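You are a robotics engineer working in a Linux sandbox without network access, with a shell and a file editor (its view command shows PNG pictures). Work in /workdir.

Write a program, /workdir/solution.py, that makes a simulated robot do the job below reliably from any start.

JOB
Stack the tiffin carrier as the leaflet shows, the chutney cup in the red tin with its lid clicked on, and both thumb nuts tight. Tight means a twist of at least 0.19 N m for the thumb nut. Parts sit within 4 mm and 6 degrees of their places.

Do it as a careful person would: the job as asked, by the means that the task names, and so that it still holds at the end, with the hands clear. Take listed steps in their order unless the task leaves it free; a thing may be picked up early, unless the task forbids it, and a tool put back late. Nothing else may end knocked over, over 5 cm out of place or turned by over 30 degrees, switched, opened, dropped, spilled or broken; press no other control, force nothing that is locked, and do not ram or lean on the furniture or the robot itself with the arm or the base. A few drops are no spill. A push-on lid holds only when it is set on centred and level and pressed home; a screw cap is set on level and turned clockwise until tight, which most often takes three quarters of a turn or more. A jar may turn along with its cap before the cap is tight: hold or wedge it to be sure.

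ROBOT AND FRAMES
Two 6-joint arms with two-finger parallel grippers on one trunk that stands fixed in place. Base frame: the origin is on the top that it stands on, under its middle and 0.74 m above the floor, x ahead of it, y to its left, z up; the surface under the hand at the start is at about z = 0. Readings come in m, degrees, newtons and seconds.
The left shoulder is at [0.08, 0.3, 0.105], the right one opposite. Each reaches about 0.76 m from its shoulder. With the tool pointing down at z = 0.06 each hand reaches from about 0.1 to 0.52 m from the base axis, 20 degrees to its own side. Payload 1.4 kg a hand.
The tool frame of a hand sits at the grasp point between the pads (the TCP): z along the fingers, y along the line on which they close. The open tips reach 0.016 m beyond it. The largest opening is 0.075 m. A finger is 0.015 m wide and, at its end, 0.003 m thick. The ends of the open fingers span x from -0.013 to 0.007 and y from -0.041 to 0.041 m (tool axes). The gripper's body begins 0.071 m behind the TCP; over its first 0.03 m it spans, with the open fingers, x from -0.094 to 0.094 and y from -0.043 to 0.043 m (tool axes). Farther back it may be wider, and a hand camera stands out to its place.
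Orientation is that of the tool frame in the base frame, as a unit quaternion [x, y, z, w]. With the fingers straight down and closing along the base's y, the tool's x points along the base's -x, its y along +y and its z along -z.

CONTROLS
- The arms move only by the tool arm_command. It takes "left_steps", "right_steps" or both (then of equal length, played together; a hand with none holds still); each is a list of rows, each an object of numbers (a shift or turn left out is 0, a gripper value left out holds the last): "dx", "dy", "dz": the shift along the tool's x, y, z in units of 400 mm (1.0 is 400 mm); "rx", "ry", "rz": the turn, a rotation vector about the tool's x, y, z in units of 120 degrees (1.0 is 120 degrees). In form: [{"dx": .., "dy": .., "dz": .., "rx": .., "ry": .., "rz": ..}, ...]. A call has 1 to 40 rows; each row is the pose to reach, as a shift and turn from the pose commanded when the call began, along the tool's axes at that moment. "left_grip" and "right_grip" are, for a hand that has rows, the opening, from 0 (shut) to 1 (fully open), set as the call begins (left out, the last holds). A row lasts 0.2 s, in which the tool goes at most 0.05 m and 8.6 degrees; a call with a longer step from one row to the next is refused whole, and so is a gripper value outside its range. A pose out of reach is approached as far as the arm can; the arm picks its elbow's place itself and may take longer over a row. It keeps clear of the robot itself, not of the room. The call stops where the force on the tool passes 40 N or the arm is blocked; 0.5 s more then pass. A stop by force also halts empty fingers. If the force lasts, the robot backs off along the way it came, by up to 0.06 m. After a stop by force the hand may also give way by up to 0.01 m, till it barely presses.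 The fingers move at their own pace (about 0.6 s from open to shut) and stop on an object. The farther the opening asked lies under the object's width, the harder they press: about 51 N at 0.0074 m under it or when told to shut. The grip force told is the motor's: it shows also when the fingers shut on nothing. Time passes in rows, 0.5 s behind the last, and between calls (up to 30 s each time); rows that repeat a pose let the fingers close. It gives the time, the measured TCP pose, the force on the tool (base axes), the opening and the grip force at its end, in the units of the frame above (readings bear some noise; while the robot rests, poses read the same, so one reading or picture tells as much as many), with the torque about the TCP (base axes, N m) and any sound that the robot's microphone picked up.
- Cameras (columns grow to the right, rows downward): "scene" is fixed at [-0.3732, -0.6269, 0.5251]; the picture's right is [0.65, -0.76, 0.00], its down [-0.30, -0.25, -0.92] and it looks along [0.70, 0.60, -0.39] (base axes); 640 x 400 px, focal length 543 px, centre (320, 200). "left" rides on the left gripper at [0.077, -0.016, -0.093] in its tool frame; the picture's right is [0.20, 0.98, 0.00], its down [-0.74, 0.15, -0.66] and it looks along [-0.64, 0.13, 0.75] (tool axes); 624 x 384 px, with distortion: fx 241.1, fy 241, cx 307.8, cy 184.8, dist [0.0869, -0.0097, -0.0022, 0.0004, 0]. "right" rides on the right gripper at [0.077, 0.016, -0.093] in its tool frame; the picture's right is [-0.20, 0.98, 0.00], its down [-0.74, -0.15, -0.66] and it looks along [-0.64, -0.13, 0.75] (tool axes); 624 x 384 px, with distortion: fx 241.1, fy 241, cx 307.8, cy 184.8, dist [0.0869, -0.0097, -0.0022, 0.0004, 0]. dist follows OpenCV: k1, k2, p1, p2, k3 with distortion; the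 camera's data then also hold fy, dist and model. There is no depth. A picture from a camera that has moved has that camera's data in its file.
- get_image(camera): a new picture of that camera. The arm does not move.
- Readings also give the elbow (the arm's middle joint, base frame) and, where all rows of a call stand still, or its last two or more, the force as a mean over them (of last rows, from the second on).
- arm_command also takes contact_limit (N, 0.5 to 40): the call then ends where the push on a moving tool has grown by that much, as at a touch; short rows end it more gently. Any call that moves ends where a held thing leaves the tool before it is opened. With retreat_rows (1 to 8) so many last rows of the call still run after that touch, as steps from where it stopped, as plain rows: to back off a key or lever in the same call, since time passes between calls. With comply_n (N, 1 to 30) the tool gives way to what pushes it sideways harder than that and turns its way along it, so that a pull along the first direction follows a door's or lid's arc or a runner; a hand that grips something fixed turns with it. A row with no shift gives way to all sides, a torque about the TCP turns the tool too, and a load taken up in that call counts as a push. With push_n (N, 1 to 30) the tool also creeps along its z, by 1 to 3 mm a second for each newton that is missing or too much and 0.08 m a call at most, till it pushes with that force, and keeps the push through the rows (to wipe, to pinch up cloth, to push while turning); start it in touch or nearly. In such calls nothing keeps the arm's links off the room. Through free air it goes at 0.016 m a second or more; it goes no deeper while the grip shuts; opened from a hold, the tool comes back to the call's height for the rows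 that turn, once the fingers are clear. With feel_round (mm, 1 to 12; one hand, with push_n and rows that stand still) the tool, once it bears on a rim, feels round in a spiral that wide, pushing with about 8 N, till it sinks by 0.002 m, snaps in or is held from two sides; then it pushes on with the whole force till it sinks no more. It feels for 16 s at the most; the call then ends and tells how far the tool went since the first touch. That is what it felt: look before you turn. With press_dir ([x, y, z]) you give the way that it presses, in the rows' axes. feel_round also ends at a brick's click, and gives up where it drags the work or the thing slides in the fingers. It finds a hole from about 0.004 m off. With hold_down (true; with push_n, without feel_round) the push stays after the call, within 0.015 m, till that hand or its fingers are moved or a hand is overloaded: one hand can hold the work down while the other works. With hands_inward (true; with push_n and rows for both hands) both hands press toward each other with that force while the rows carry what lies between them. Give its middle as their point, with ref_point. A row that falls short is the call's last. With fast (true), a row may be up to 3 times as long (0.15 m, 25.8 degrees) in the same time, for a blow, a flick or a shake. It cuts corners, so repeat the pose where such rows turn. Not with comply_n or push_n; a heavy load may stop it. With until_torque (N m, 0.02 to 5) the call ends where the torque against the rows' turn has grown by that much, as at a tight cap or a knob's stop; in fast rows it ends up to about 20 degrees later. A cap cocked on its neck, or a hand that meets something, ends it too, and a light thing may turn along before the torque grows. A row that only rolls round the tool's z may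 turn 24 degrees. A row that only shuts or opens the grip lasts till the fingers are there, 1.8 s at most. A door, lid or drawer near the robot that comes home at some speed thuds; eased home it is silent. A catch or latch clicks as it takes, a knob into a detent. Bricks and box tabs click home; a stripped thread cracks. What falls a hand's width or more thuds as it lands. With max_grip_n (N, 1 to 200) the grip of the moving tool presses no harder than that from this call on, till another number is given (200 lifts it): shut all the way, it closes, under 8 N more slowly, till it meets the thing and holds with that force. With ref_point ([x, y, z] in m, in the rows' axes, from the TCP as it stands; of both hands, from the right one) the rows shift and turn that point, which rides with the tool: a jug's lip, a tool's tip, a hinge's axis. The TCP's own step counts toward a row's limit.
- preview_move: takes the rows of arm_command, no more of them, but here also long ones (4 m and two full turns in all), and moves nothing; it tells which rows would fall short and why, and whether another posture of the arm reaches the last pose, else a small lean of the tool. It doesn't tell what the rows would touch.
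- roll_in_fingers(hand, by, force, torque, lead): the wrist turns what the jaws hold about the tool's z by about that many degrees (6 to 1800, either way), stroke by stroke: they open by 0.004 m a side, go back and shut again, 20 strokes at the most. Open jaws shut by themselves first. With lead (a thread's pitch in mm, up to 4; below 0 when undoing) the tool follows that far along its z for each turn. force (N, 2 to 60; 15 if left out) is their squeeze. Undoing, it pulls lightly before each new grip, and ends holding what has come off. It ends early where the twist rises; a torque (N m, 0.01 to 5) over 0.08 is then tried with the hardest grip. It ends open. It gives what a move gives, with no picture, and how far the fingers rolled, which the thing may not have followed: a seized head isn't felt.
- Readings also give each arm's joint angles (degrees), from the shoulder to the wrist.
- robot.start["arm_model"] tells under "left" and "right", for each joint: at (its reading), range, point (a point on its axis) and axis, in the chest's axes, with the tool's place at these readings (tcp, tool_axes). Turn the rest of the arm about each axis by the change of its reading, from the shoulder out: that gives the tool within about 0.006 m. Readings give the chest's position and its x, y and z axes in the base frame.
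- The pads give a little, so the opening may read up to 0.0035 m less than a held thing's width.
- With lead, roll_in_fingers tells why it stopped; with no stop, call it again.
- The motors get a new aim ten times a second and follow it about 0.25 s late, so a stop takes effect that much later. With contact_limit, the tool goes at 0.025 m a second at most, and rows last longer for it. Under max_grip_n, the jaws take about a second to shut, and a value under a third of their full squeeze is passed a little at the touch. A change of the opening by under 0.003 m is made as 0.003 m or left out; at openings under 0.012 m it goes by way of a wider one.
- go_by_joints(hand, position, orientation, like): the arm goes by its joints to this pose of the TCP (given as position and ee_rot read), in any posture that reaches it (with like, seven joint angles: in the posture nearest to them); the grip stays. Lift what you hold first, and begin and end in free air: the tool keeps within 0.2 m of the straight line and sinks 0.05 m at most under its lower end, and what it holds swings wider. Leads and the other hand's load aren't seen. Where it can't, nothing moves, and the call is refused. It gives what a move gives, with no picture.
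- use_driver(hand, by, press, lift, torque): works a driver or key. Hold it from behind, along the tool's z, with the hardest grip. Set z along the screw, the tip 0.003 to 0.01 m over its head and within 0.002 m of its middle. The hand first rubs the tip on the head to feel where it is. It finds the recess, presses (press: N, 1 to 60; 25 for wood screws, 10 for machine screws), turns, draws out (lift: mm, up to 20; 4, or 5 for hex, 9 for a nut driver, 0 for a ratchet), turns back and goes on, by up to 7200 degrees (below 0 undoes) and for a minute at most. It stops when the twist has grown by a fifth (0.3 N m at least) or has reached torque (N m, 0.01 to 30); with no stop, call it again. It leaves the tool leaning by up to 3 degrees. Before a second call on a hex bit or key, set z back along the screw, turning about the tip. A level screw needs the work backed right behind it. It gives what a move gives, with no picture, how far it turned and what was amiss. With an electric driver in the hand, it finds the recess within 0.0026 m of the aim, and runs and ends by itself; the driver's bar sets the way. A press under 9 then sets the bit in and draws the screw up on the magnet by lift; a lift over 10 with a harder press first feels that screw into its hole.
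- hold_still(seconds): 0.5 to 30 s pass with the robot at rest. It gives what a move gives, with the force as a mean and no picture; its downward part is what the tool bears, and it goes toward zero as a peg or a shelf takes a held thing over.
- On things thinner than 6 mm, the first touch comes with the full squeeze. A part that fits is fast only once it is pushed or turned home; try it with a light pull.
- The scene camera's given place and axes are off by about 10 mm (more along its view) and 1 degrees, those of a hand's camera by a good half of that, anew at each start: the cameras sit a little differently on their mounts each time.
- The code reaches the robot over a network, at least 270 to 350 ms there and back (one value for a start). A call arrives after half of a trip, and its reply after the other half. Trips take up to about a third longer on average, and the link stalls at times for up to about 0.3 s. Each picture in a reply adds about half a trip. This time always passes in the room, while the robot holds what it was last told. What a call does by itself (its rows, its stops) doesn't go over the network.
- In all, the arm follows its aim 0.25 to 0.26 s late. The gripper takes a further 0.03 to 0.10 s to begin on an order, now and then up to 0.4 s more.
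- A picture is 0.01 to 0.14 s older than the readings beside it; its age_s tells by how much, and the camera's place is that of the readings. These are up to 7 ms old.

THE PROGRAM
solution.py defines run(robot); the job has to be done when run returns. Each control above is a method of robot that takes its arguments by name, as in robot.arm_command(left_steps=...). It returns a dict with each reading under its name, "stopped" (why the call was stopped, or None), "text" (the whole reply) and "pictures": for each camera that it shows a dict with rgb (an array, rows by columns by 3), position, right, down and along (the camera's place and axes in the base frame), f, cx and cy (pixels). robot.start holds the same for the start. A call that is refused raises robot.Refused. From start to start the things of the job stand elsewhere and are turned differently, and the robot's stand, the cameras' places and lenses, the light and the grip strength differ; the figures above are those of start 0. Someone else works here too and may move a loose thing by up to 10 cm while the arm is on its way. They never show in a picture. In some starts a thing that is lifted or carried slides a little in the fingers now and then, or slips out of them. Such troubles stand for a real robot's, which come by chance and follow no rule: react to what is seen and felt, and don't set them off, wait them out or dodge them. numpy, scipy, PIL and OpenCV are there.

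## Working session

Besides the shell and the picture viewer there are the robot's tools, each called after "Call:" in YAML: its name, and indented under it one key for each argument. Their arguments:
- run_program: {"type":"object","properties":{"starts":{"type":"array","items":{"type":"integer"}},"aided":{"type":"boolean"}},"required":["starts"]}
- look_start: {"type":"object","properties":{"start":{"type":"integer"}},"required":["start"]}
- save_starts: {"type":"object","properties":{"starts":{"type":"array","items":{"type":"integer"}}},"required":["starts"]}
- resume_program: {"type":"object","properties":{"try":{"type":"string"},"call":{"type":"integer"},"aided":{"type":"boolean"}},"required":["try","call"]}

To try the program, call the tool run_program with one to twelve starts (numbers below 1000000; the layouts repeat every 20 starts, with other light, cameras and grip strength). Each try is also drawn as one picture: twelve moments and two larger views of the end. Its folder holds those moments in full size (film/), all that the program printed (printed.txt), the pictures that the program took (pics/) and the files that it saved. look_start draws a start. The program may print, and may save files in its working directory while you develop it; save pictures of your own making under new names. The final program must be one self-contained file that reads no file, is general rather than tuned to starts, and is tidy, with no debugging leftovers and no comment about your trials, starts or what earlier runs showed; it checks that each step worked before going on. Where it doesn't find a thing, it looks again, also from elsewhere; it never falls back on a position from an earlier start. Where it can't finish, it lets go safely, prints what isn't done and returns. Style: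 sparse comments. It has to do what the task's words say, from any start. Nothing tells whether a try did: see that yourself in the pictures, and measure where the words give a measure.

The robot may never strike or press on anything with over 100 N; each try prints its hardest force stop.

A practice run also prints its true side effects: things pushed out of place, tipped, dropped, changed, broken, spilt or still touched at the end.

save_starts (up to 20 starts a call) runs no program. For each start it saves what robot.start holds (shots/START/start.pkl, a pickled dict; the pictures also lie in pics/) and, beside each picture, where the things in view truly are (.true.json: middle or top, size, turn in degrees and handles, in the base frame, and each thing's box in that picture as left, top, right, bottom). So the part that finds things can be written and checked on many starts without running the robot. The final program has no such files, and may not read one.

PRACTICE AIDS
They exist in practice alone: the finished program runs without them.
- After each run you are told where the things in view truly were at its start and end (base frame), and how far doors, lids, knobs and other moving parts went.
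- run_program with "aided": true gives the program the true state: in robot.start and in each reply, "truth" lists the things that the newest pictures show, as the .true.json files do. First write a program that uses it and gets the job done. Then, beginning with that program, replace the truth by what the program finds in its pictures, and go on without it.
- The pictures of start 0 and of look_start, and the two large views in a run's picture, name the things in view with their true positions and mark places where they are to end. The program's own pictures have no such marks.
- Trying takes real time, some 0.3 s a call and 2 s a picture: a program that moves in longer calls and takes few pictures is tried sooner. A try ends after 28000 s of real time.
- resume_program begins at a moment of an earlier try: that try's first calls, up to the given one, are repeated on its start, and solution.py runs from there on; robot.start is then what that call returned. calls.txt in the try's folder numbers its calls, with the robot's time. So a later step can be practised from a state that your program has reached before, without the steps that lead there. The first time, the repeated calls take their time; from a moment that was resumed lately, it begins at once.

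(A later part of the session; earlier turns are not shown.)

```bash
cd /workdir; wc -l src/*.py; cat build.sh; cat src/arm.py
```

```text
   282 src/arm.py
    92 src/dev.py
   807 src/job.py
   173 src/kin.py
   252 src/picture.py
   121 src/plan.py
   366 src/scene.py
    92 src/shapes.py
   151 src/things.py
   110 src/track.py
    23 src/x1.py
    24 src/x2.py
    28 src/x3.py
    74 src/x4.py
    41 src/x5.py
    58 src/x6.py
    64 src/x_base.py
  2758 total
cd /workdir/src; cat kin.py shapes.py things.py picture.py track.py scene.py arm.py plan.py job.py dev.py $@ > ../solution.py; python -c "import ast;ast.parse(open('/workdir/solution.py').read())"


# ---------------------------------------------------------------- moving an arm

LAG = np.array([0.35, 0.35, 0.33, 0.6, 0.58, 0.63])  # degrees by which friction holds each joint back
LAG_BY_LOAD, SAG_BY_LOAD = np.array([[0, 0.125, 0.1, 0.45, 1.0, 0], [0, 0.025, 0, 0.15, 0.5, 0]])
STIFFNESS = np.array([80.0, 80.0, 80.0, 10.0, 10.0, 10.0])
LEAD = np.array([0.0, 0.0, 0.0, 0.8, 0.8, 0.8])  # rows by which the wrist trails the arm
LEVERS = rad([0.45, 0.45, 0.35, 0.27, 0.25, 0.25])
MARGIN, BERTH = 0.025, 0.02  # room kept round a travelling arm, and more of it between the arms
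WIDEST, EMPTY = 0.075, 0.0009
REST = np.array([40.0, -25, 85, 82, 0, 0])
MIRROR = {"left": np.ones(6), "right": np.array([-1, 1, 1, 1, -1, -1])}
FINGERTIP = np.array([0.006, 0.0, 0.016])

# millimetres in the tool frame: z, x of each ball, y beyond the pad, radius
FINGER_BALLS = ((11, (3, -4), 1.5, 3), (0, (3, -5, -13), 2, 3.5), (-15, (2, -7, -16, -25), 3, 4.5),
                (-28, (0, -12, -24, -36), 6, 6.5), (-42, (-2, -17, -32, -47), 10, 9), (-57, (-4, -23, -42, -61), 13, 11))
LINK_BALLS = [np.array(balls) for balls in (
    [(0, 0, z, 0.048) for z in np.linspace(0, UPPER_ARM, 6)],
    [(FOREARM[0], 0, z, 0.045) for z in np.linspace(0.02, FOREARM[2], 6)],
    [(0, 0, 0.04, 0.045), (0, 0, WRIST, 0.045), (-0.045, 0, 0.04, 0.03), (-0.06, 0, WRIST, 0.036)])]


class Setback(Exception):
    """A step went wrong, but may be tried again."""


class Stopped(Setback):
    """A call ended early, at a touch or a twist."""


class Blocked(Setback):
    """There is no room for a move."""


def hand_balls(side, opening):
    balls = [(x, s * (y + 500 * opening), z, r) for s in (-1, 1) for z, xs, y, r in FINGER_BALLS for x in xs]
    balls += [(x, y, -83, 23) for x in (-75, -44, -13) for y in (-26, 0, 26)]
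    balls += [(-44, 0, -115, 38), (-44, 0, -150, 38), (80, -16 * SIGN[side], -98, 28), (45, 0, -112, 20), (15, 0, -120, 20)]
    return np.array(balls) / 1000


def placed(balls, T):
    """Balls (x, y, z, radius) as they lie at each of the poses T."""
    centres = apply(T, balls[:, :3])
    return np.concatenate([centres, np.broadcast_to(balls[:, 3:], centres.shape[:-1] + (1,))], -1)


def apart(balls, others):
    between = spatial.distance.cdist(balls[..., :3].reshape(-1, 3), others[:, :3]) - others[:, 3]
    return between.min(1).reshape(balls.shape[:-1]) - balls[..., 3]


def drawn_off(T, by):
    """A tool pose moved back and up, but not along the line on which the fingers close."""
    return shift(*unit(UP - T[2, 1] * T[:3, 1] - abs(T[2, 1]) * T[:3, 2]) * by) @ T


def backed(T, by):
    return T @ shift(0, 0, -by)


def span(a, b):
    return norm((a - b) * LEVERS, axis=-1)


def line(a, b, step):
    return np.linspace(a, b, int(span(a, b) / step) + 2)[1:]


class Arm:
    def __init__(self, robot, scene, side):
        self.robot, self.scene, self.side, self.hand = robot, scene, side, scene.hands[side]
        self.aim, self.reading = read_pose(side, robot.start), robot.start
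        self.bias, self.other, self.heard, self.perch = np.zeros(6), None, "", 0.0
        self.rest = REST * MIRROR[side]

    @property
    def q(self):
        return self.hand.linkage.q

    def pose(self):
        return self.hand.tool.pose()

    def held(self):
        return next((thing for thing in self.scene.things if thing.parent is self.hand.tool), None)

    def balls(self, q, opening=None, loaded=True):
        """The arm at each of the joint readings q as balls: first its links, then the hand and its load."""
        chain = [self.hand.linkage.base @ link for link in links(self.side, q + self.hand.linkage.bend(q))]
        tool = hand_balls(self.side, self.hand.opening if opening is None else opening)
        if loaded and self.held():
            tool = np.r_[tool, placed(self.held().balls, self.held().local)]
        return np.concatenate([placed(b, T) for b, T in zip(LINK_BALLS + [tool], chain[:3] + chain[4:])], -2)

    def room(self, balls, skip=(), other_at=None):
        """For each ball, the way to the nearest obstacle."""
        tool = balls[:, sum(map(len, LINK_BALLS)):]
        room = self.scene.room(balls, skip)
        trunk = np.concatenate([balls[:, :4], np.broadcast_to((*arm_root(self.side)[:2], 0.035, 0.055), balls[:, :1].shape)], 1)
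        own = norm(tool[:, :, None, :3] - trunk[:, None, :, :3], axis=3) - trunk[:, None, :, 3]
        bulk = tool[..., 3] + 0.028 * (tool[..., 3] > 0.015)
        room[:, -tool.shape[1]:] = np.minimum(room[:, -tool.shape[1]:], own.min(2) - bulk)
        return np.minimum(room, apart(balls, self.other.balls(self.other.q if other_at is None else other_at)) - BERTH)

    def route(self, goal, opening):
        """Joint readings to pass through on a free way to the goal."""
        start = self.q

        def room(q):
            return self.room(self.balls(q, opening)).min(1)

        def passable(a, b):
            q = line(a, b, 0.008)
            need = np.minimum(ends[0] + 0.15 * span(q, start), ends[1] + 0.15 * span(q, goal)) - 0.002
            return (room(q) >= np.minimum(need, MARGIN)).all()

        ends = room(np.array([start, goal]))
        if passable(start, goal):
            return [goal]
        for scatter in (0.6, 1.0, 1.6, 2.2):
            between = start + RANDOM.uniform(-0.2, 1.2, (400, 1)).clip(0, 1) * (goal - start)
            noise = RANDOM.normal(size=(400, 6)) * scatter * (16, 16, 12, 4, 8, 12) - (0, 10 * scatter, 0, 0, 0, 0)
            noise[:, 3] -= noise[:, 1] + noise[:, 2]
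            vias = np.clip(between + noise, JOINT_LOW + 4, JOINT_HIGH - 4)
            vias = vias[joint_margin(vias) > 3]
            nodes = np.r_[[start, goal], vias[room(vias) > MARGIN][:80]]
            costs, passed = span(nodes[:, None], nodes) + 0.03, set()
            for _ in range(250):
                before, way = sparse.csgraph.dijkstra(costs, indices=1, return_predecessors=True)[1], [0]
                if before[0] < 0:
                    break
                while way[-1] != 1:
                    way.append(before[way[-1]])
                for a, b in zip(way, way[1:]):
                    if (a, b) not in passed and not passable(nodes[a], nodes[b]):
                        costs[a, b] = costs[b, a] = 0
                        break
                    passed.add((a, b))
                else:
                    return list(nodes[way[1:]])
        raise Blocked("no free way for the %s arm" % self.side)

    def take(self, reading):
        self.reading, self.heard = reading, self.heard + reading.get("heard", "")
        self.scene.read(reading)

    def find_aim(self):
        """After a stop the commanded pose is unknown, so command the one where the tool is."""
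        self.aim, self.bias = read_pose(self.side, self.reading), np.zeros(6)
        with suppress(self.robot.Refused):
            self.take(self.robot.go_by_joints(
                hand=self.side, position=self.reading[self.side + "_position"],
                orientation=self.reading[self.side + "_ee_rot"], like=self.reading[self.side + "_joint angles"]))

    def give(self, q, force, point):
        """The joints' give under a force (base axes) on a point of the tool."""
        force = forward(self.side, q)[:3, :3].T @ force
        return deg(joint_rates(self.side, q).T @ np.r_[force, np.cross(point, force)] / STIFFNESS)

    def aims(self, path):
        """The poses to command for a row of joint readings: beyond them by what friction and the load will take."""
        held, slack, aims = self.held(), np.zeros(6), []
        steps = np.diff(np.r_[[self.q], path, path[-1:]], axis=0)
        for q, load, step, ahead in zip(path, burden(self.side, path), steps, steps[1:]):
            slack = np.where(np.abs(step) > 0.01, np.sign(step), slack)
            sag = SAG_BY_LOAD * load + (self.give(q, -held.weight * UP, held.local[:3, 3]) if held else 0)
            lag = slack * (LAG + LAG_BY_LOAD * np.abs(load)) + ahead * LEAD
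            aims.append(np.clip(q + lag + self.bias - sag, JOINT_LOW - 1, JOINT_HIGH + 1))
        return forward(self.side, np.array(aims))

    def play(self, path, opening=None):
        send({self: self.aims(path)}, opening)
        debug("play", self, path[-1], np.zeros(6))

    def travel(self, goal, opening=None):
        corners = np.array([self.q] + self.route(goal, max(self.hand.opening, opening or 0)))
        along = np.r_[0, np.cumsum(span(corners[1:], corners[:-1]))]
        t = np.linspace(0, 1, int(along[-1] / 0.026) + 4)[1:]
        t, self.bias = (t - 0.12 * np.sin(2 * np.pi * t)) * along[-1], np.zeros(6)
        self.play(np.array([np.interp(np.r_[t, t[-1]], along, joint) for joint in corners.T]).T, opening)
        self.perch = self.hand.pose_at(goal)[2, 3]

    def joints_for(self, T):
        """Joint readings for tool poses; at the ends of the joints' ranges the tool leans a little."""
        q = self.hand.joints_for(T[..., None, :, :] @ turn("y", np.array(sorted(range(-7, 8), key=abs), float)))
        able = joint_margin(q) > 0
        if not able.any(-1).all():
            raise Setback("out of the %s arm's reach" % self.side)
        return np.take_along_axis(q, able.argmax(-1)[..., None, None], -2)[..., 0, :]

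    def slide(self, T, speed, rest=2, opening=None):
        """Go straight to T; joints that would hardly move are left where they are."""
        start = self.pose()
        far, angle = gap(start, T)
        path = self.joints_for(np.array([blend(start, T, t) for t in np.linspace(0, 1, int(max(far, angle / 300) / speed / 0.2) + 2)[1:]]))
        path = np.where(np.abs(path - self.q).max(0) < 0.06, self.q, path)
        self.play(np.r_[path, np.repeat(path[-1:], rest, 0)], opening)

    def rise(self):
        """Go up to the height from which the hand came down; slanting fingers first draw off what is between them."""
        if self.pose()[2, 3] < self.perch - 0.004 and abs(self.pose()[2, 1]) > 0.2 and not self.held():
            self.slide(drawn_off(self.pose(), 0.028), 0.04, 0)
        if self.pose()[2, 3] < self.perch - 0.004:
            self.slide(raised(self.pose(), self.perch - self.pose()[2, 3]), 0.06)

    def settle(self, T):
        """Come to T exactly: back off, then return slowly the way that a descent from there goes."""
        goal = self.joints_for(T)
        down = goal - self.hand.joints_for(raised(T, 0.004))
        way = np.where(np.abs(down) > 0.05, np.sign(down), (1, 1, 1, -1, -1, 1))
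        back = goal - np.nan_to_num(down) - way * (0.4, 0.4, 0.4, 0.8, 0.8, 0.8)
        self.play(np.r_[line(self.q, back, 0.012), [back] * 2, np.linspace(back, goal, 8)[1:], [goal] * 3])
        self.trim(goal, 0.7)

    def trim(self, goal, most):
        self.bias = np.clip(self.bias + np.clip(0.7 * (goal - self.q), -most, most), -1, 1)

    def nudge(self, T, tolerance):
        """Take up what is left of the way to T."""
        for _ in range(2):
            if gap(self.pose(), T)[0] > tolerance:
                goal = self.joints_for(T)
                self.play(np.array([np.where(np.abs(goal - self.q) < 0.08, self.q, goal)] * 3))
                self.trim(goal, 0.3)

    def press(self, force):
        """Push down with the fingertips, aiming beyond them by what the joints will give."""
        ramp = np.r_[np.linspace(0, 1, 6)[1:], 1, 1, 0.5, 0, 0]
        with suppress(Stopped):
            send({self: forward(self.side, self.q - np.outer(ramp, self.give(self.q, force * UP, FINGERTIP)))})

    def grip(self, opening, force=200):
        send({self: [self.aim]}, opening, force)
        return self.hand.opening

    def look(self, things):
        return self.scene.see(self.side, self.robot.get_image(camera=self.side)["pictures"][self.side], things)


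def send(aims, opening=None, force=200, **options):
    """Command a row of tool poses for one arm or for both, in as many calls as it takes."""
    arms = list(aims)
    rows, scale = [[arm.aim for arm in arms]], np.repeat([0.4, rad(120)], 3)
    for poses in zip(*aims.values()):
        moves = list(zip(rows[-1], poses))
        n = int(np.max([np.divide(gap(*move), (0.048, 8.3)) for move in moves])) + 1
        rows += [[blend(*move, (i + 1) / n) for move in moves] for i in range(n)]
    del rows[0]
    if opening is not None:
        options.update({arm.side + "_grip": float(np.clip(opening / WIDEST, 0, 1)) for arm in arms}, max_grip_n=force)
    while rows:
        steps = np.array([[untwist(inv(arm.aim) @ T) / scale for arm, T in zip(arms, row)] for row in rows[:40]])
        count = int(np.cumprod(np.abs(steps).max((1, 2)) < 0.98).sum())
        for i, arm in enumerate(arms):
            options[arm.side + "_steps"] = [dict(zip(("dx", "dy", "dz", "rx", "ry", "rz"), step)) for step in steps[:count, i].tolist()]
        reading = arms[0].robot.arm_command(**options)
        for arm, aim in zip(arms, rows[count - 1]):
            arm.aim = aim
            arm.take(reading)
        del rows[:count]
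        check(arms, reading)


def check(arms, reading):
    """Raise what went wrong in a call."""
    stopped, missed = reading["stopped"] or "", False
    if stopped or "out of reach" in reading["text"]:
        debug("short", stopped[:90] or reading["text"][reading["text"].index("out of reach"):][:200])
        for arm in arms:
            far, angle = gap(arm.aim, read_pose(arm.side, reading))
            missed |= far > 0.025 or angle > 8
            arm.find_aim()
    for arm in (arms[0], arms[0].other):
        if arm.held() and ("left the tool" in stopped and arm in arms or arm.hand.opening < EMPTY):
            arm.held().lose()
            raise Setback("it slipped out of the fingers")
    if stopped:
        raise Stopped(stopped)
    if missed:
        raise Setback("a hand couldn't follow its way")
```

```bash
cd /workdir; sed -n 1,420p src/job.py
```

```text
# ---------------------------------------------------------------- steps

OVER_RODS = ROD_TOP + 0.012


class Step:
    """A thing to set on a base: at x and the height seat in the base's frame, first able to touch it at the height mouth."""

    def __init__(self, thing, hold, base, seat, mouth, eye=0.0, x=0.0, thread=0.0):
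        self.thing, self.hold, self.base, self.seat, self.mouth, self.x, self.thread = thing, hold, base, seat, mouth, x, thread
        self.keys = np.array([(-ROD, 0, eye), (ROD, 0, eye)] if thing.eared else [(0, 0, eye)])
        self.spins = np.arange(0, 360, 180 if thing.eared else 7.5)
        self.spin, self.fumbles, self.tried, self.redo, self.peak = 0.0, 0, dict.fromkeys(SIDES, 0), False, 0.0

    def place(self, height, spin=None):
        return self.base.pose() @ shift(self.x, 0, height) @ turn("z", self.spin if spin is None else spin)

    def tool(self, height, spin=None):
        return self.place(height, spin) @ inv(self.thing.local)

    def top(self):
        return OVER_RODS - self.base.pose()[2, 3]

    def strain(self, arm, tools):
        """The strain of setting the thing in place, by turn along the first axis; a nut needs room to turn on."""
        cost = strain(arm, tools, self.top() - self.seat, self.hold.loose, [self.thing])
        return cost + sum(np.minimum(np.roll(cost, k, 0), 3) / 6 for k in range(1, 9) if self.thread)

    def from_below(self, grasps):
        return (grasps[..., 2, 2] > 0.35) & (not self.thing.eared)

    def marks(self):
        """Points of the thing, and of what is under it, that a camera should see."""
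        if self.thing.eared:
            eye = self.keys[0, 2]
            return np.array([(s * x, 0, z) for s in (-1, 1) for x, z in ((ROD, eye - 0.02), (ROD + 0.014, eye + 0.003))])
        r = self.thing.radius + 0.002
        return np.array([(r, 0, -0.005), (-r, 0, -0.005), (0, r, self.thing.height), (0, -r, self.thing.height)])

    def offsets(self):
        """How far the thing's key points lie beside their places, and at which heights the thing stands there."""
        x, y, z = apply(inv(self.place(0)) @ self.thing.pose(), self.keys).T
        return np.hypot(np.abs(x) - np.abs(self.keys[:, 0]), y), z - self.keys[:, 2]

    def nearest_seat(self):
        """The pose in the base's frame that the thing has if it is in place."""
        local = inv(self.base.pose()) @ self.thing.pose()
        height, yaw = np.clip(local[2, 3], self.seat - self.thread, self.seat), yaw_of(local)
        return standing(self.x, 0, height, yaw - wrap(yaw, 180) * self.thing.eared)

    def seated(self):
        (beside, heights), seat = self.offsets(), self.nearest_seat()
        limit, tilt = (0.008, 20) if self.thread else (0.0035 if self.thing.eared else 0.0025, 5)
        return (beside.max() < limit + 0.0005 and np.abs(heights - seat[2, 3]).max() < limit
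                and tilt_of(inv(self.base.pose()) @ self.thing.pose()) < tilt)

    def sure(self):
        """Whether the height and the tilt of the thing on its base are known well enough to judge them."""
        G = self.thing.seen_from(self.base)[1]
        return (np.diag(G @ self.thing.tracker.cov @ G.T) < spread_of(*((3, 3, 6, 360) if self.thread else (2, 1.2, 1.6, 360))) ** 2).all()


def leaflet(scene):
    frame, red = scene.frame, scene.tins[3]
    steps = [Step(tin, by_wall(), frame, 0.005 + i * TIN_PITCH, ROD_TOP - TIN_EYE, TIN_EYE) for i, tin in enumerate(scene.tins)]
    steps += [Step(scene.cup, by_sides(CUP_RADIUS, CUP_HEIGHT, 0.011, 0.012, 0.008, 15), red, 0.0088, 0.0146),
              Step(scene.cap, by_sides(CAP_RADIUS, CAP_HEIGHT, 0.0015, 0.005, 0.008, 20), scene.cup, 0.018, CUP_HEIGHT),
              Step(scene.lid, by_sides(0.0105, 0.0234, 0.0105, 0.018, 0.009, 200), frame, 0.173, ROD_TOP - 0.006, 0.006),
              Step(scene.handle, by_bar(), frame, 0.198, ROD_TOP)]
    return steps + [Step(nut, by_sides(NUT_RADIUS, NUT_HEIGHT, 0.002, 0.009, 0.008, 200), frame, NUT_START, ROD_TOP, 0, x, NUT_START - NUT_SEAT)
                    for nut, x in zip(scene.nuts, (-ROD, ROD))]


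# ---------------------------------------------------------------- turning the nuts

NUT_OPEN, NUT_PINCH = 0.038, 0.024
SNUG, FIRM, SURPLUS = 0.1, 0.22, 0.07  # N m: a nut is tight once its twists have passed FIRM by SURPLUS in all


class Winder:
    """A hand that turns a nut clockwise about its rod, from the heading first to the heading last."""

    def __init__(self, arm, step, style, first, last):
        self.arm, self.step, self.style, self.first, self.last = arm, step, style, first, last
        self.sweep, self.home, self.friction = first - last, self.centre(), 0.09

    def heading(self):
        return self.first + wrap(yaw_of(self.arm.pose() @ inv(self.style)) - self.first)

    def height(self):
        return self.step.offsets()[1][0]

    def centre(self):
        return self.step.place(max(self.height(), NUT_SEAT))[:3, 3]

    def poses(self, headings):
        return shift(*self.centre()) @ turn("z", headings) @ self.style

    def backed(self, by):
        return backed(self.poses((self.first + self.last) / 2), by)

    def pull(self):
        """A shift of the hand that steers the carrier back to where it stood."""
        return np.clip(0.5 * (self.home - self.centre()), -0.005, 0.005) * (1, 1, 0)

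    def twist(self):
        """The torque with which the nut resists: what is read about its axis, less the joints' friction."""
        torque, force = (self.arm.reading[self.arm.side + name] for name in ("_torque", "_contact_force"))
        return torque[2] + np.cross((turn("z", self.heading()) @ self.style)[:3, 3], force)[2] - self.friction

    def seize(self, force):
        if abs(self.arm.grip(0, force) - 2 * NUT_RADIUS) > 0.003:
            raise Setback("the fingers didn't get the nut")

    def next_angle(self):
        return min(np.clip((FIRM + SURPLUS - self.step.peak) / 0.008, 8, 36), self.heading() - self.last)

    def turned(self, angle):
        nut = self.step.thing
        nut.local = raised(nut.local, -angle / 360 * THREAD_PITCH)
        nut.loosen(spread_of(0, angle / 900, 0, 0))


def stroke(ends, opening, rate, pulls=None):
    """Set the fingers to the opening, then turn each winder to its end, by about rate degrees a row."""
    rows = int(max(abs(end - winder.heading()) for winder, end in ends.items()) / rate)
    shares, aims = np.cumsum(np.r_[0, 0, 0.5, np.ones(rows), 0.5, 0]) / (rows + 1), {}
    for winder, end in ends.items():
        poses = winder.poses(end + (winder.heading() - end) * (1 - shares))
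        if pulls:
            poses = shift(*np.outer(pulls[winder], np.minimum(3 * shares, 1))) @ poses
        aims[winder.arm] = winder.arm.aims(winder.arm.joints_for(poses))
    send(aims, opening)


def plunge(winders, start, end):
    """Move the hands along their fingers, from one distance off their nuts to another."""
    distances = np.r_[np.linspace(start, end, 6)[1:], end, end]
    send({w.arm: w.arm.aims(w.arm.joints_for(np.array([w.backed(d) for d in distances]))) for w in winders}, NUT_OPEN)


def widest_sweeps(arms, steps, spare):
    """A winder for each nut, with the widest sweeps that keep the hands clear of each other, less a spare share at each end."""
    leans, headings, options = np.flatnonzero(LEANS >= 10), -np.arange(0, 360, 5.0), []
    styles = raised(steps[0].hold.poses[0, leans], 0.0015)
    for pair in (steps, steps[::-1]):
        able, balls = [], []
        for arm, step in zip(arms, pair):
            poses = shift(*step.place(NUT_SEAT)[:3, 3]) @ turn("z", headings[:, None]) @ styles
            able.append(strain(arm, poses, step.thread, NUT_OPEN, [step.thing]) < 3)
            balls.append(arm.balls(arm.hand.joints_for(poses[able[-1]]), NUT_OPEN))
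        free = np.zeros(able[0].shape + able[1].shape, bool)
        for (i, a), first in zip(np.argwhere(able[0]), balls[0]):
            free[i, a][able[1]] = apart(balls[1], first).min(1) > BERTH + 0.005
        for sweep in range(5, 115, 5):
            free = free & np.roll(free, -1, 0)
            free = free & np.roll(free, -1, 2)
            if free.any():
                i, a, j, b = min(np.argwhere(free), key=lambda k: k[1] ** 2 + k[3] ** 2)
                options.append((sweep - a - b, [Winder(arm, step, styles[style], *(headings[k] - sweep * np.array([spare, 1 - spare])))
                                                for arm, step, style, k in zip(arms, pair, (a, b), (i, j))]))
    if not options:
        raise Setback("the hands can't get at both nuts")
    return max(options, key=lambda option: option[0])[1]


# ---------------------------------------------------------------- the job

# joint readings of the left arm that overlook its side of the table
OVERVIEWS = np.array([(0, -15, 85, 82, 0, 0), (-25, -15, 85, 82, 0, 0), (30, -20, 87, 82, 30, -100),
                      (0, -15, 85, 82, 35, -100), (-15, -10, 85, 82, -35, 100), (-42, -5, 85, 80, -35, 100)], float)
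SPOTS = np.array([(x, y, 0) for x in (0.19, 0.34, 0.49) for y in np.linspace(-0.54, 0.54, 7)])
CROSS = np.array([(1, 0, 0), (0, 1, 0), (-1, 0, 0), (0, -1, 0)])


class Unfinished(Exception):
    """The job can't go on."""


class Job:
    def __init__(self, robot):
        self.robot, self.scene = robot, Scene(robot.start)
        self.arms = left, right = [Arm(robot, self.scene, side) for side in SIDES]
        left.other, right.other = right, left
        self.steps, self.attempt = leaflet(self.scene), 0

    # ---- looking

    def look(self, arm, things=None):
        """Take a picture and return the things that it shows; loose ones that have left their places are sought in it."""
        scene, things = self.scene, things or self.scene.near()
        seen = arm.look(things)
        for thing in scene.loose():
            loaded = any(other.parent is thing for other in scene.things)
            if thing in things and thing.misses and not loaded and scene.find(thing, scene.album[-1:], 0.7):
                debug("refound", thing.name, est(thing), tru(thing))
                if scene.track(scene.album[-1], thing):
                    seen.append(thing)
                if scene.homes:
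                    scene.fence()
        return seen

    def survey(self):
        scene = self.scene
        for arm in self.arms:
            arm.play(line(arm.q, np.array([0, -5, 95, 82, 0, 0]), 0.025))
        for i, view in enumerate(OVERVIEWS):
            for arm in self.arms:
                with suppress(Setback):
                    arm.travel(view * MIRROR[arm.side], 0.0 if i == 1 else WIDEST)
                    self.look(arm, scene.things)
                    for thing in scene.tins + [scene.lid, scene.frame]:
                        if not thing.known and scene.find(thing, scene.album[-1:], 0.7):
                            scene.track(scene.album[-1], thing)
            if i == 4:
                self.arms[1].travel(self.arms[1].rest)
        for thing in scene.things:
            if not thing.known:
                scene.find(thing, scene.album)
        scene.review(scene.things, scene.album)
        scene.fence()

    def post(self, arm, targets, known, blinds=(), **options):
        """Post a hand where it adds most to what is known of the targets; returns what is known then."""
        blinds = list(blinds) + [(thing.shape, thing.pose()) for thing in self.scene.stack()[3:4]]
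        with suppress(Blocked):
            arm.travel(vantage(arm, targets, blinds, known, **options))
        return 0.7 * known + sight(targets, *in_view(arm, arm.pose()[None], targets, blinds))

    def search(self, thing, guesses=()):
        """Look over the table from above, first where the thing was last."""
        scene, last = self.scene, thing.pose()[:3, 3] * (1, 1, 0)
        spots = sorted(SPOTS, key=lambda spot: norm(spot - last))
        if last.any():
            spots = [guess[:3, 3] for guess in guesses[:1]] + [last] + spots
        for second_choice in (0, -1):
            for spot in spots:
                arm = sorted((arm for arm in self.arms if not arm.held()), key=lambda arm: norm(spot - arm_root(arm.side)))[second_choice]
                if norm(spot[:2] - arm.other.pose()[:2, 3]) < 0.25 and not arm.other.held():
                    arm.other.travel(arm.other.rest)
                self.post(arm, spot + 0.1 * CROSS, 0.0, steep=0.9)
                self.look(arm, scene.things)
                if scene.find(thing, scene.album[-1:], 0.2, guesses) and self.verify(arm, thing, guesses):
                    debug("refound", thing.name, est(thing), tru(thing))
                    return scene.fence()
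        raise Unfinished("the %s can't be found" % thing.name)

    def verify(self, arm, thing, guesses):
        """Check a find from other sides."""
        scene, targets = self.scene, (thing.pose() @ thing.middle)[:3, 3] + (thing.radius + 0.01) * CROSS
        known, count = 3 * sight(targets, *in_view(arm, arm.pose()[None], targets, [])), 3 if thing.rolls() else 2
        for _ in range(count - 1):
            thing.known = True
            known = self.post(arm, targets, known, steep=0.6)
            thing.known = False
            self.look(arm, scene.things)
        pictures = scene.album[-count:]
        if scene.orient(thing, pictures, guesses) if thing.rolls() else scene.find(thing, pictures, 1.0, guesses):
            scene.review([thing], pictures)
        return thing.known

    def regain(self):
        """Find the carrier again after it may have been pushed."""
        scene = self.scene
        if not scene.stack():
            scene.frame.known = False
            return self.search(scene.frame)
        top, known = scene.stack()[:5][-1], 0.0
        for count, arm in enumerate(3 * [arm for arm in self.arms if not arm.held()]):
            known = self.post(arm, apply(top.pose(), 0.1 * CROSS + top.mark * UP), known, steep=0.7)
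            self.look(arm, [top])
            if count and scene.relocate(scene.album[-2:]):
                debug("refound", top.name, est(top), tru(top))
                return scene.review(scene.near(), scene.album[-2:])
        raise Setback("the carrier is out of sight")

    def watch(self, arm):
        """Look how the thing lies in the hand."""
        thing = arm.held()
        thing.loosen(spread_of(0.2, 0.2, 0.2, 0.2 * thing.eared))
        seen = self.look(arm)
        if thing not in seen:
            thing.loosen(spread_of(5, 5, 7, 7 * thing.eared))
            self.scene.track(self.scene.album[-1], thing)
            debug("unseen", thing.name, thing.misses)
        return seen

    def inspect(self, arm, step):
        """Look with both hands; returns whether they see the carrier."""
        seen = self.watch(arm) + self.look(arm.other)
        debug("inspect", arm, step)
        return any(thing is not step.thing for thing in seen)

    def assist(self, arm, step, known):
        """Post the other hand to watch a thing go in."""
        poised, tool = step.place(step.mouth + 0.005), step.tool(step.mouth + 0.005)
        marks, blinds = apply(poised, step.marks()), [(step.thing.shape, poised)]
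        if known is None:
            stacked = [(thing.shape, thing.pose()) for thing in self.scene.stack()[3:4]]
            eyes, seen = in_view(arm, tool[None], marks, blinds + stacked)
            known = 0.5 * sight(marks, eyes, seen) + np.diag([0, 0, 0, 1e4 * (not step.thing.eared)])
            if step.thing is self.scene.handle:
                across = np.eye(4) - 0.8 * np.outer(poised[:, 0], poised[:, 0])
                known = across @ known @ across
            if step.thread:
                across = unit(np.cross(UP, eyes[0] - marks[0]))
                known = np.diag([0, 0, 0, 1e4]) + 150 * np.outer(np.r_[across, 0], np.r_[across, 0])
        blinds.append((hand_shape(arm.side, arm.hand.opening), tool))
        return self.post(arm.other, marks, known, blinds, avoid=self.shaft(arm, step))

    def confirm(self, step):
        """Make sure that the thing sits in its place, looking from other sides while in doubt."""
        thing, known, sightings = step.thing, 0.0, 0
        for k in range(5):
            arm = sorted(self.arms, key=lambda arm: gap(arm.pose(), thing.pose())[0])[::-1][k > 2]
            if k:
                known = self.post(arm, apply(step.place(step.seat), step.marks()), known, [(thing.shape, thing.pose())])
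                thing.loosen(spread_of(1, 2, 2, 1) * (not step.seated()))
            sightings += thing in self.look(arm)
            debug("inspect", arm, step)
            if sightings and step.seated() and (step.sure() or sightings > 2):
                thing.attach(step.base)
                thing.tumbled = False
                spread = spread_of(0.3, 5, 1, 90) if step.thread else spread_of(1, 0.7, 0.7, 1 if thing.eared else 90)
                return self.scene.tracker.assume(thing, step.base, step.nearest_seat(), spread)
        thing.lose()
        thing.known = sightings > 1
        raise Setback("the %s isn't in its place" % thing.name)

    # ---- taking

    def lift(self, thing):
        """How far a thing has to rise from where it lies before it can travel."""
        on_frame = norm((thing.pose() - self.scene.frame.pose())[:2, 3]) < 0.08
        return max(OVER_RODS - thing.pose()[2, 3], 0.035) if on_frame else HOVER - thing.height

    def taking(self, arm, step):
        """The cost of each of the ways to take the thing where it lies."""
        thing, hold = step.thing, step.hold
        cost = strain(arm, thing.pose() @ hold.poses, self.lift(thing), hold.gape, [thing]) + (hold.awkward / 50) ** 2
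        cost += ((-SIGN[arm.side] * thing.pose()[1, 3] - 0.03).clip(0) / 0.1) ** 2
        if thing.eared:
            seen = in_view(arm, hold.poses.reshape(-1, 4, 4), step.marks(), [(thing.shape, np.eye(4))])[1]
            cost += 1 - seen.mean(1).reshape(cost.shape)
        elif thing.tumbled or sum(step.tried.values()):
            tips = [(x, s * (hold.gape / 2 + y), 0.013) for x in (-0.008, -0.001, 0.006) for y in (-0.002, 0.001, 0.004) for s in (-1, 1)]
            cost += 8 * self.scene.clutter(apply(thing.pose() @ hold.poses, np.array(tips))).mean(-1)
        return cost

    def placing(self, arm, step):
        """The cost of setting the thing in place from each of the holds."""
        cost = step.strain(arm, step.place(step.seat, 0) @ step.hold.poses)
        return np.min([np.roll(cost, -round(spin * len(cost) / 360), 0) for spin in step.spins], 0)

    def choose(self, step):
        """The cost, arm and hold that suit best both where the thing lies and where it goes; failed ones count less."""
        options = []
        for arm in self.arms:
            cost = self.taking(arm, step) + np.where(step.from_below(step.hold.poses), 4, self.placing(arm, step))
            again = max(step.tried[arm.side] - 1, 0)
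            best = (cost + RANDOM.uniform(0, again, cost.shape)).argmin()
            options.append((cost.flat[best] + again, cost.flat[best], arm, step.hold.poses.reshape(-1, 4, 4)[best]))
        debug("choose", step.thing.name, [round(o[0], 2) for o in options])
        return min(options, key=lambda option: option[0])[1:]

    def berths(self, thing):
        """Poses in which a thing can be set down where things have lain, and how ill each suits for taking it again."""
        others = [other for other in self.scene.loose() if other is not thing]
        spots = [spot for spot, radius in self.scene.homes.items() if radius >= thing.radius
                 and all(norm(other.pose()[:2, 3] - spot) > other.radius + thing.radius + 0.01 for other in others)]
        spots = sorted(spots, key=lambda spot: norm(np.subtract(spot, (0.33, 0))))[:4]
        poses = np.reshape([standing(*spot, TRAY, yaw) @ rest for spot in spots for yaw in range(0, 360, 30) for rest in thing.rests], (-1, 4, 4))
        tight = self.scene.room(placed(thing.balls, raised(poses, 0.012)), [thing]).min(1) < 0.004
        return poses, 3 * (1 - poses[:, :3, 2] @ (-0.3, 0, 1)) + ((poses[:, :2, 3] - (0.33, 0)) ** 2).sum(1) / 0.25 ** 2 + 10 * tight

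    def relay(self, step):
        """The cost, arm and hold to move a thing that lies badly to a better berth."""
        (berths, unfit), options = self.berths(step.thing), []
        for arm in self.arms:
            take = self.taking(arm, step).ravel()
            some = np.argsort(take + RANDOM.uniform(0, 3, take.shape))[:100]
            grasps = step.hold.poses.reshape(-1, 4, 4)[some]
            cost = take[some] + (unfit[:, None] + strain(arm, berths[:, None] @ grasps, 0.06, step.hold.loose, [step.thing])).min(0, initial=np.inf)
            options.append((cost.min(), arm, grasps[cost.argmin()]))
        debug("relay", step.thing.name, [round(o[0], 2) for o in options])
        return min(options, key=lambda option: option[0])

    def column(self, arm, low, height, opening):
        return arm.balls(arm.joints_for(raised(low, np.linspace(0, height, 5))), opening).reshape(-1, 4)

    def shaft(self, arm, step):
        return self.column(arm, step.tool(step.seat), step.top() - step.seat, step.hold.loose)

    def make_way(self, arm, top, column, opening=None):
        """Travel to the top of a column, after the other arm has left it and the way there."""
        other = arm.other
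        if apart(other.balls(other.q), column).min() > MARGIN + BERTH:
            with suppress(Blocked):
                return arm.travel(arm.joints_for(top), opening)
        other.travel(other.rest)
        arm.travel(arm.joints_for(top), opening)

    def pick(self, arm, step, grasp):
        thing, hold, lift = step.thing, step.hold, self.lift(step.thing)
        low, step.tried[arm.side] = thing.pose() @ grasp, step.tried[arm.side] + 1
        self.make_way(arm, raised(drawn_off(low, 0.03), lift - 0.03), self.column(arm, low, lift, hold.gape), hold.gape)
        thing.loosen(spread_of(1.5, 0, 0, 1.5 * thing.eared))
        if thing not in self.look(arm, self.scene.things) and (thing.misses or not thing.tumbled):
            thing.known = False
            raise Setback("the %s isn't where it was" % thing.name)
        for _ in range(3):
            if gap(low, thing.pose() @ grasp)[0] > 0.012:
                raise Setback("the %s has been moved" % thing.name)
            arm.settle(drawn_off(thing.pose() @ grasp, 0.03))
            self.look(arm, self.scene.things)
            if gap(arm.pose(), drawn_off(thing.pose() @ grasp, 0.03))[0] < 0.002:
                break
        self.close_on(arm, step, grasp)
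```

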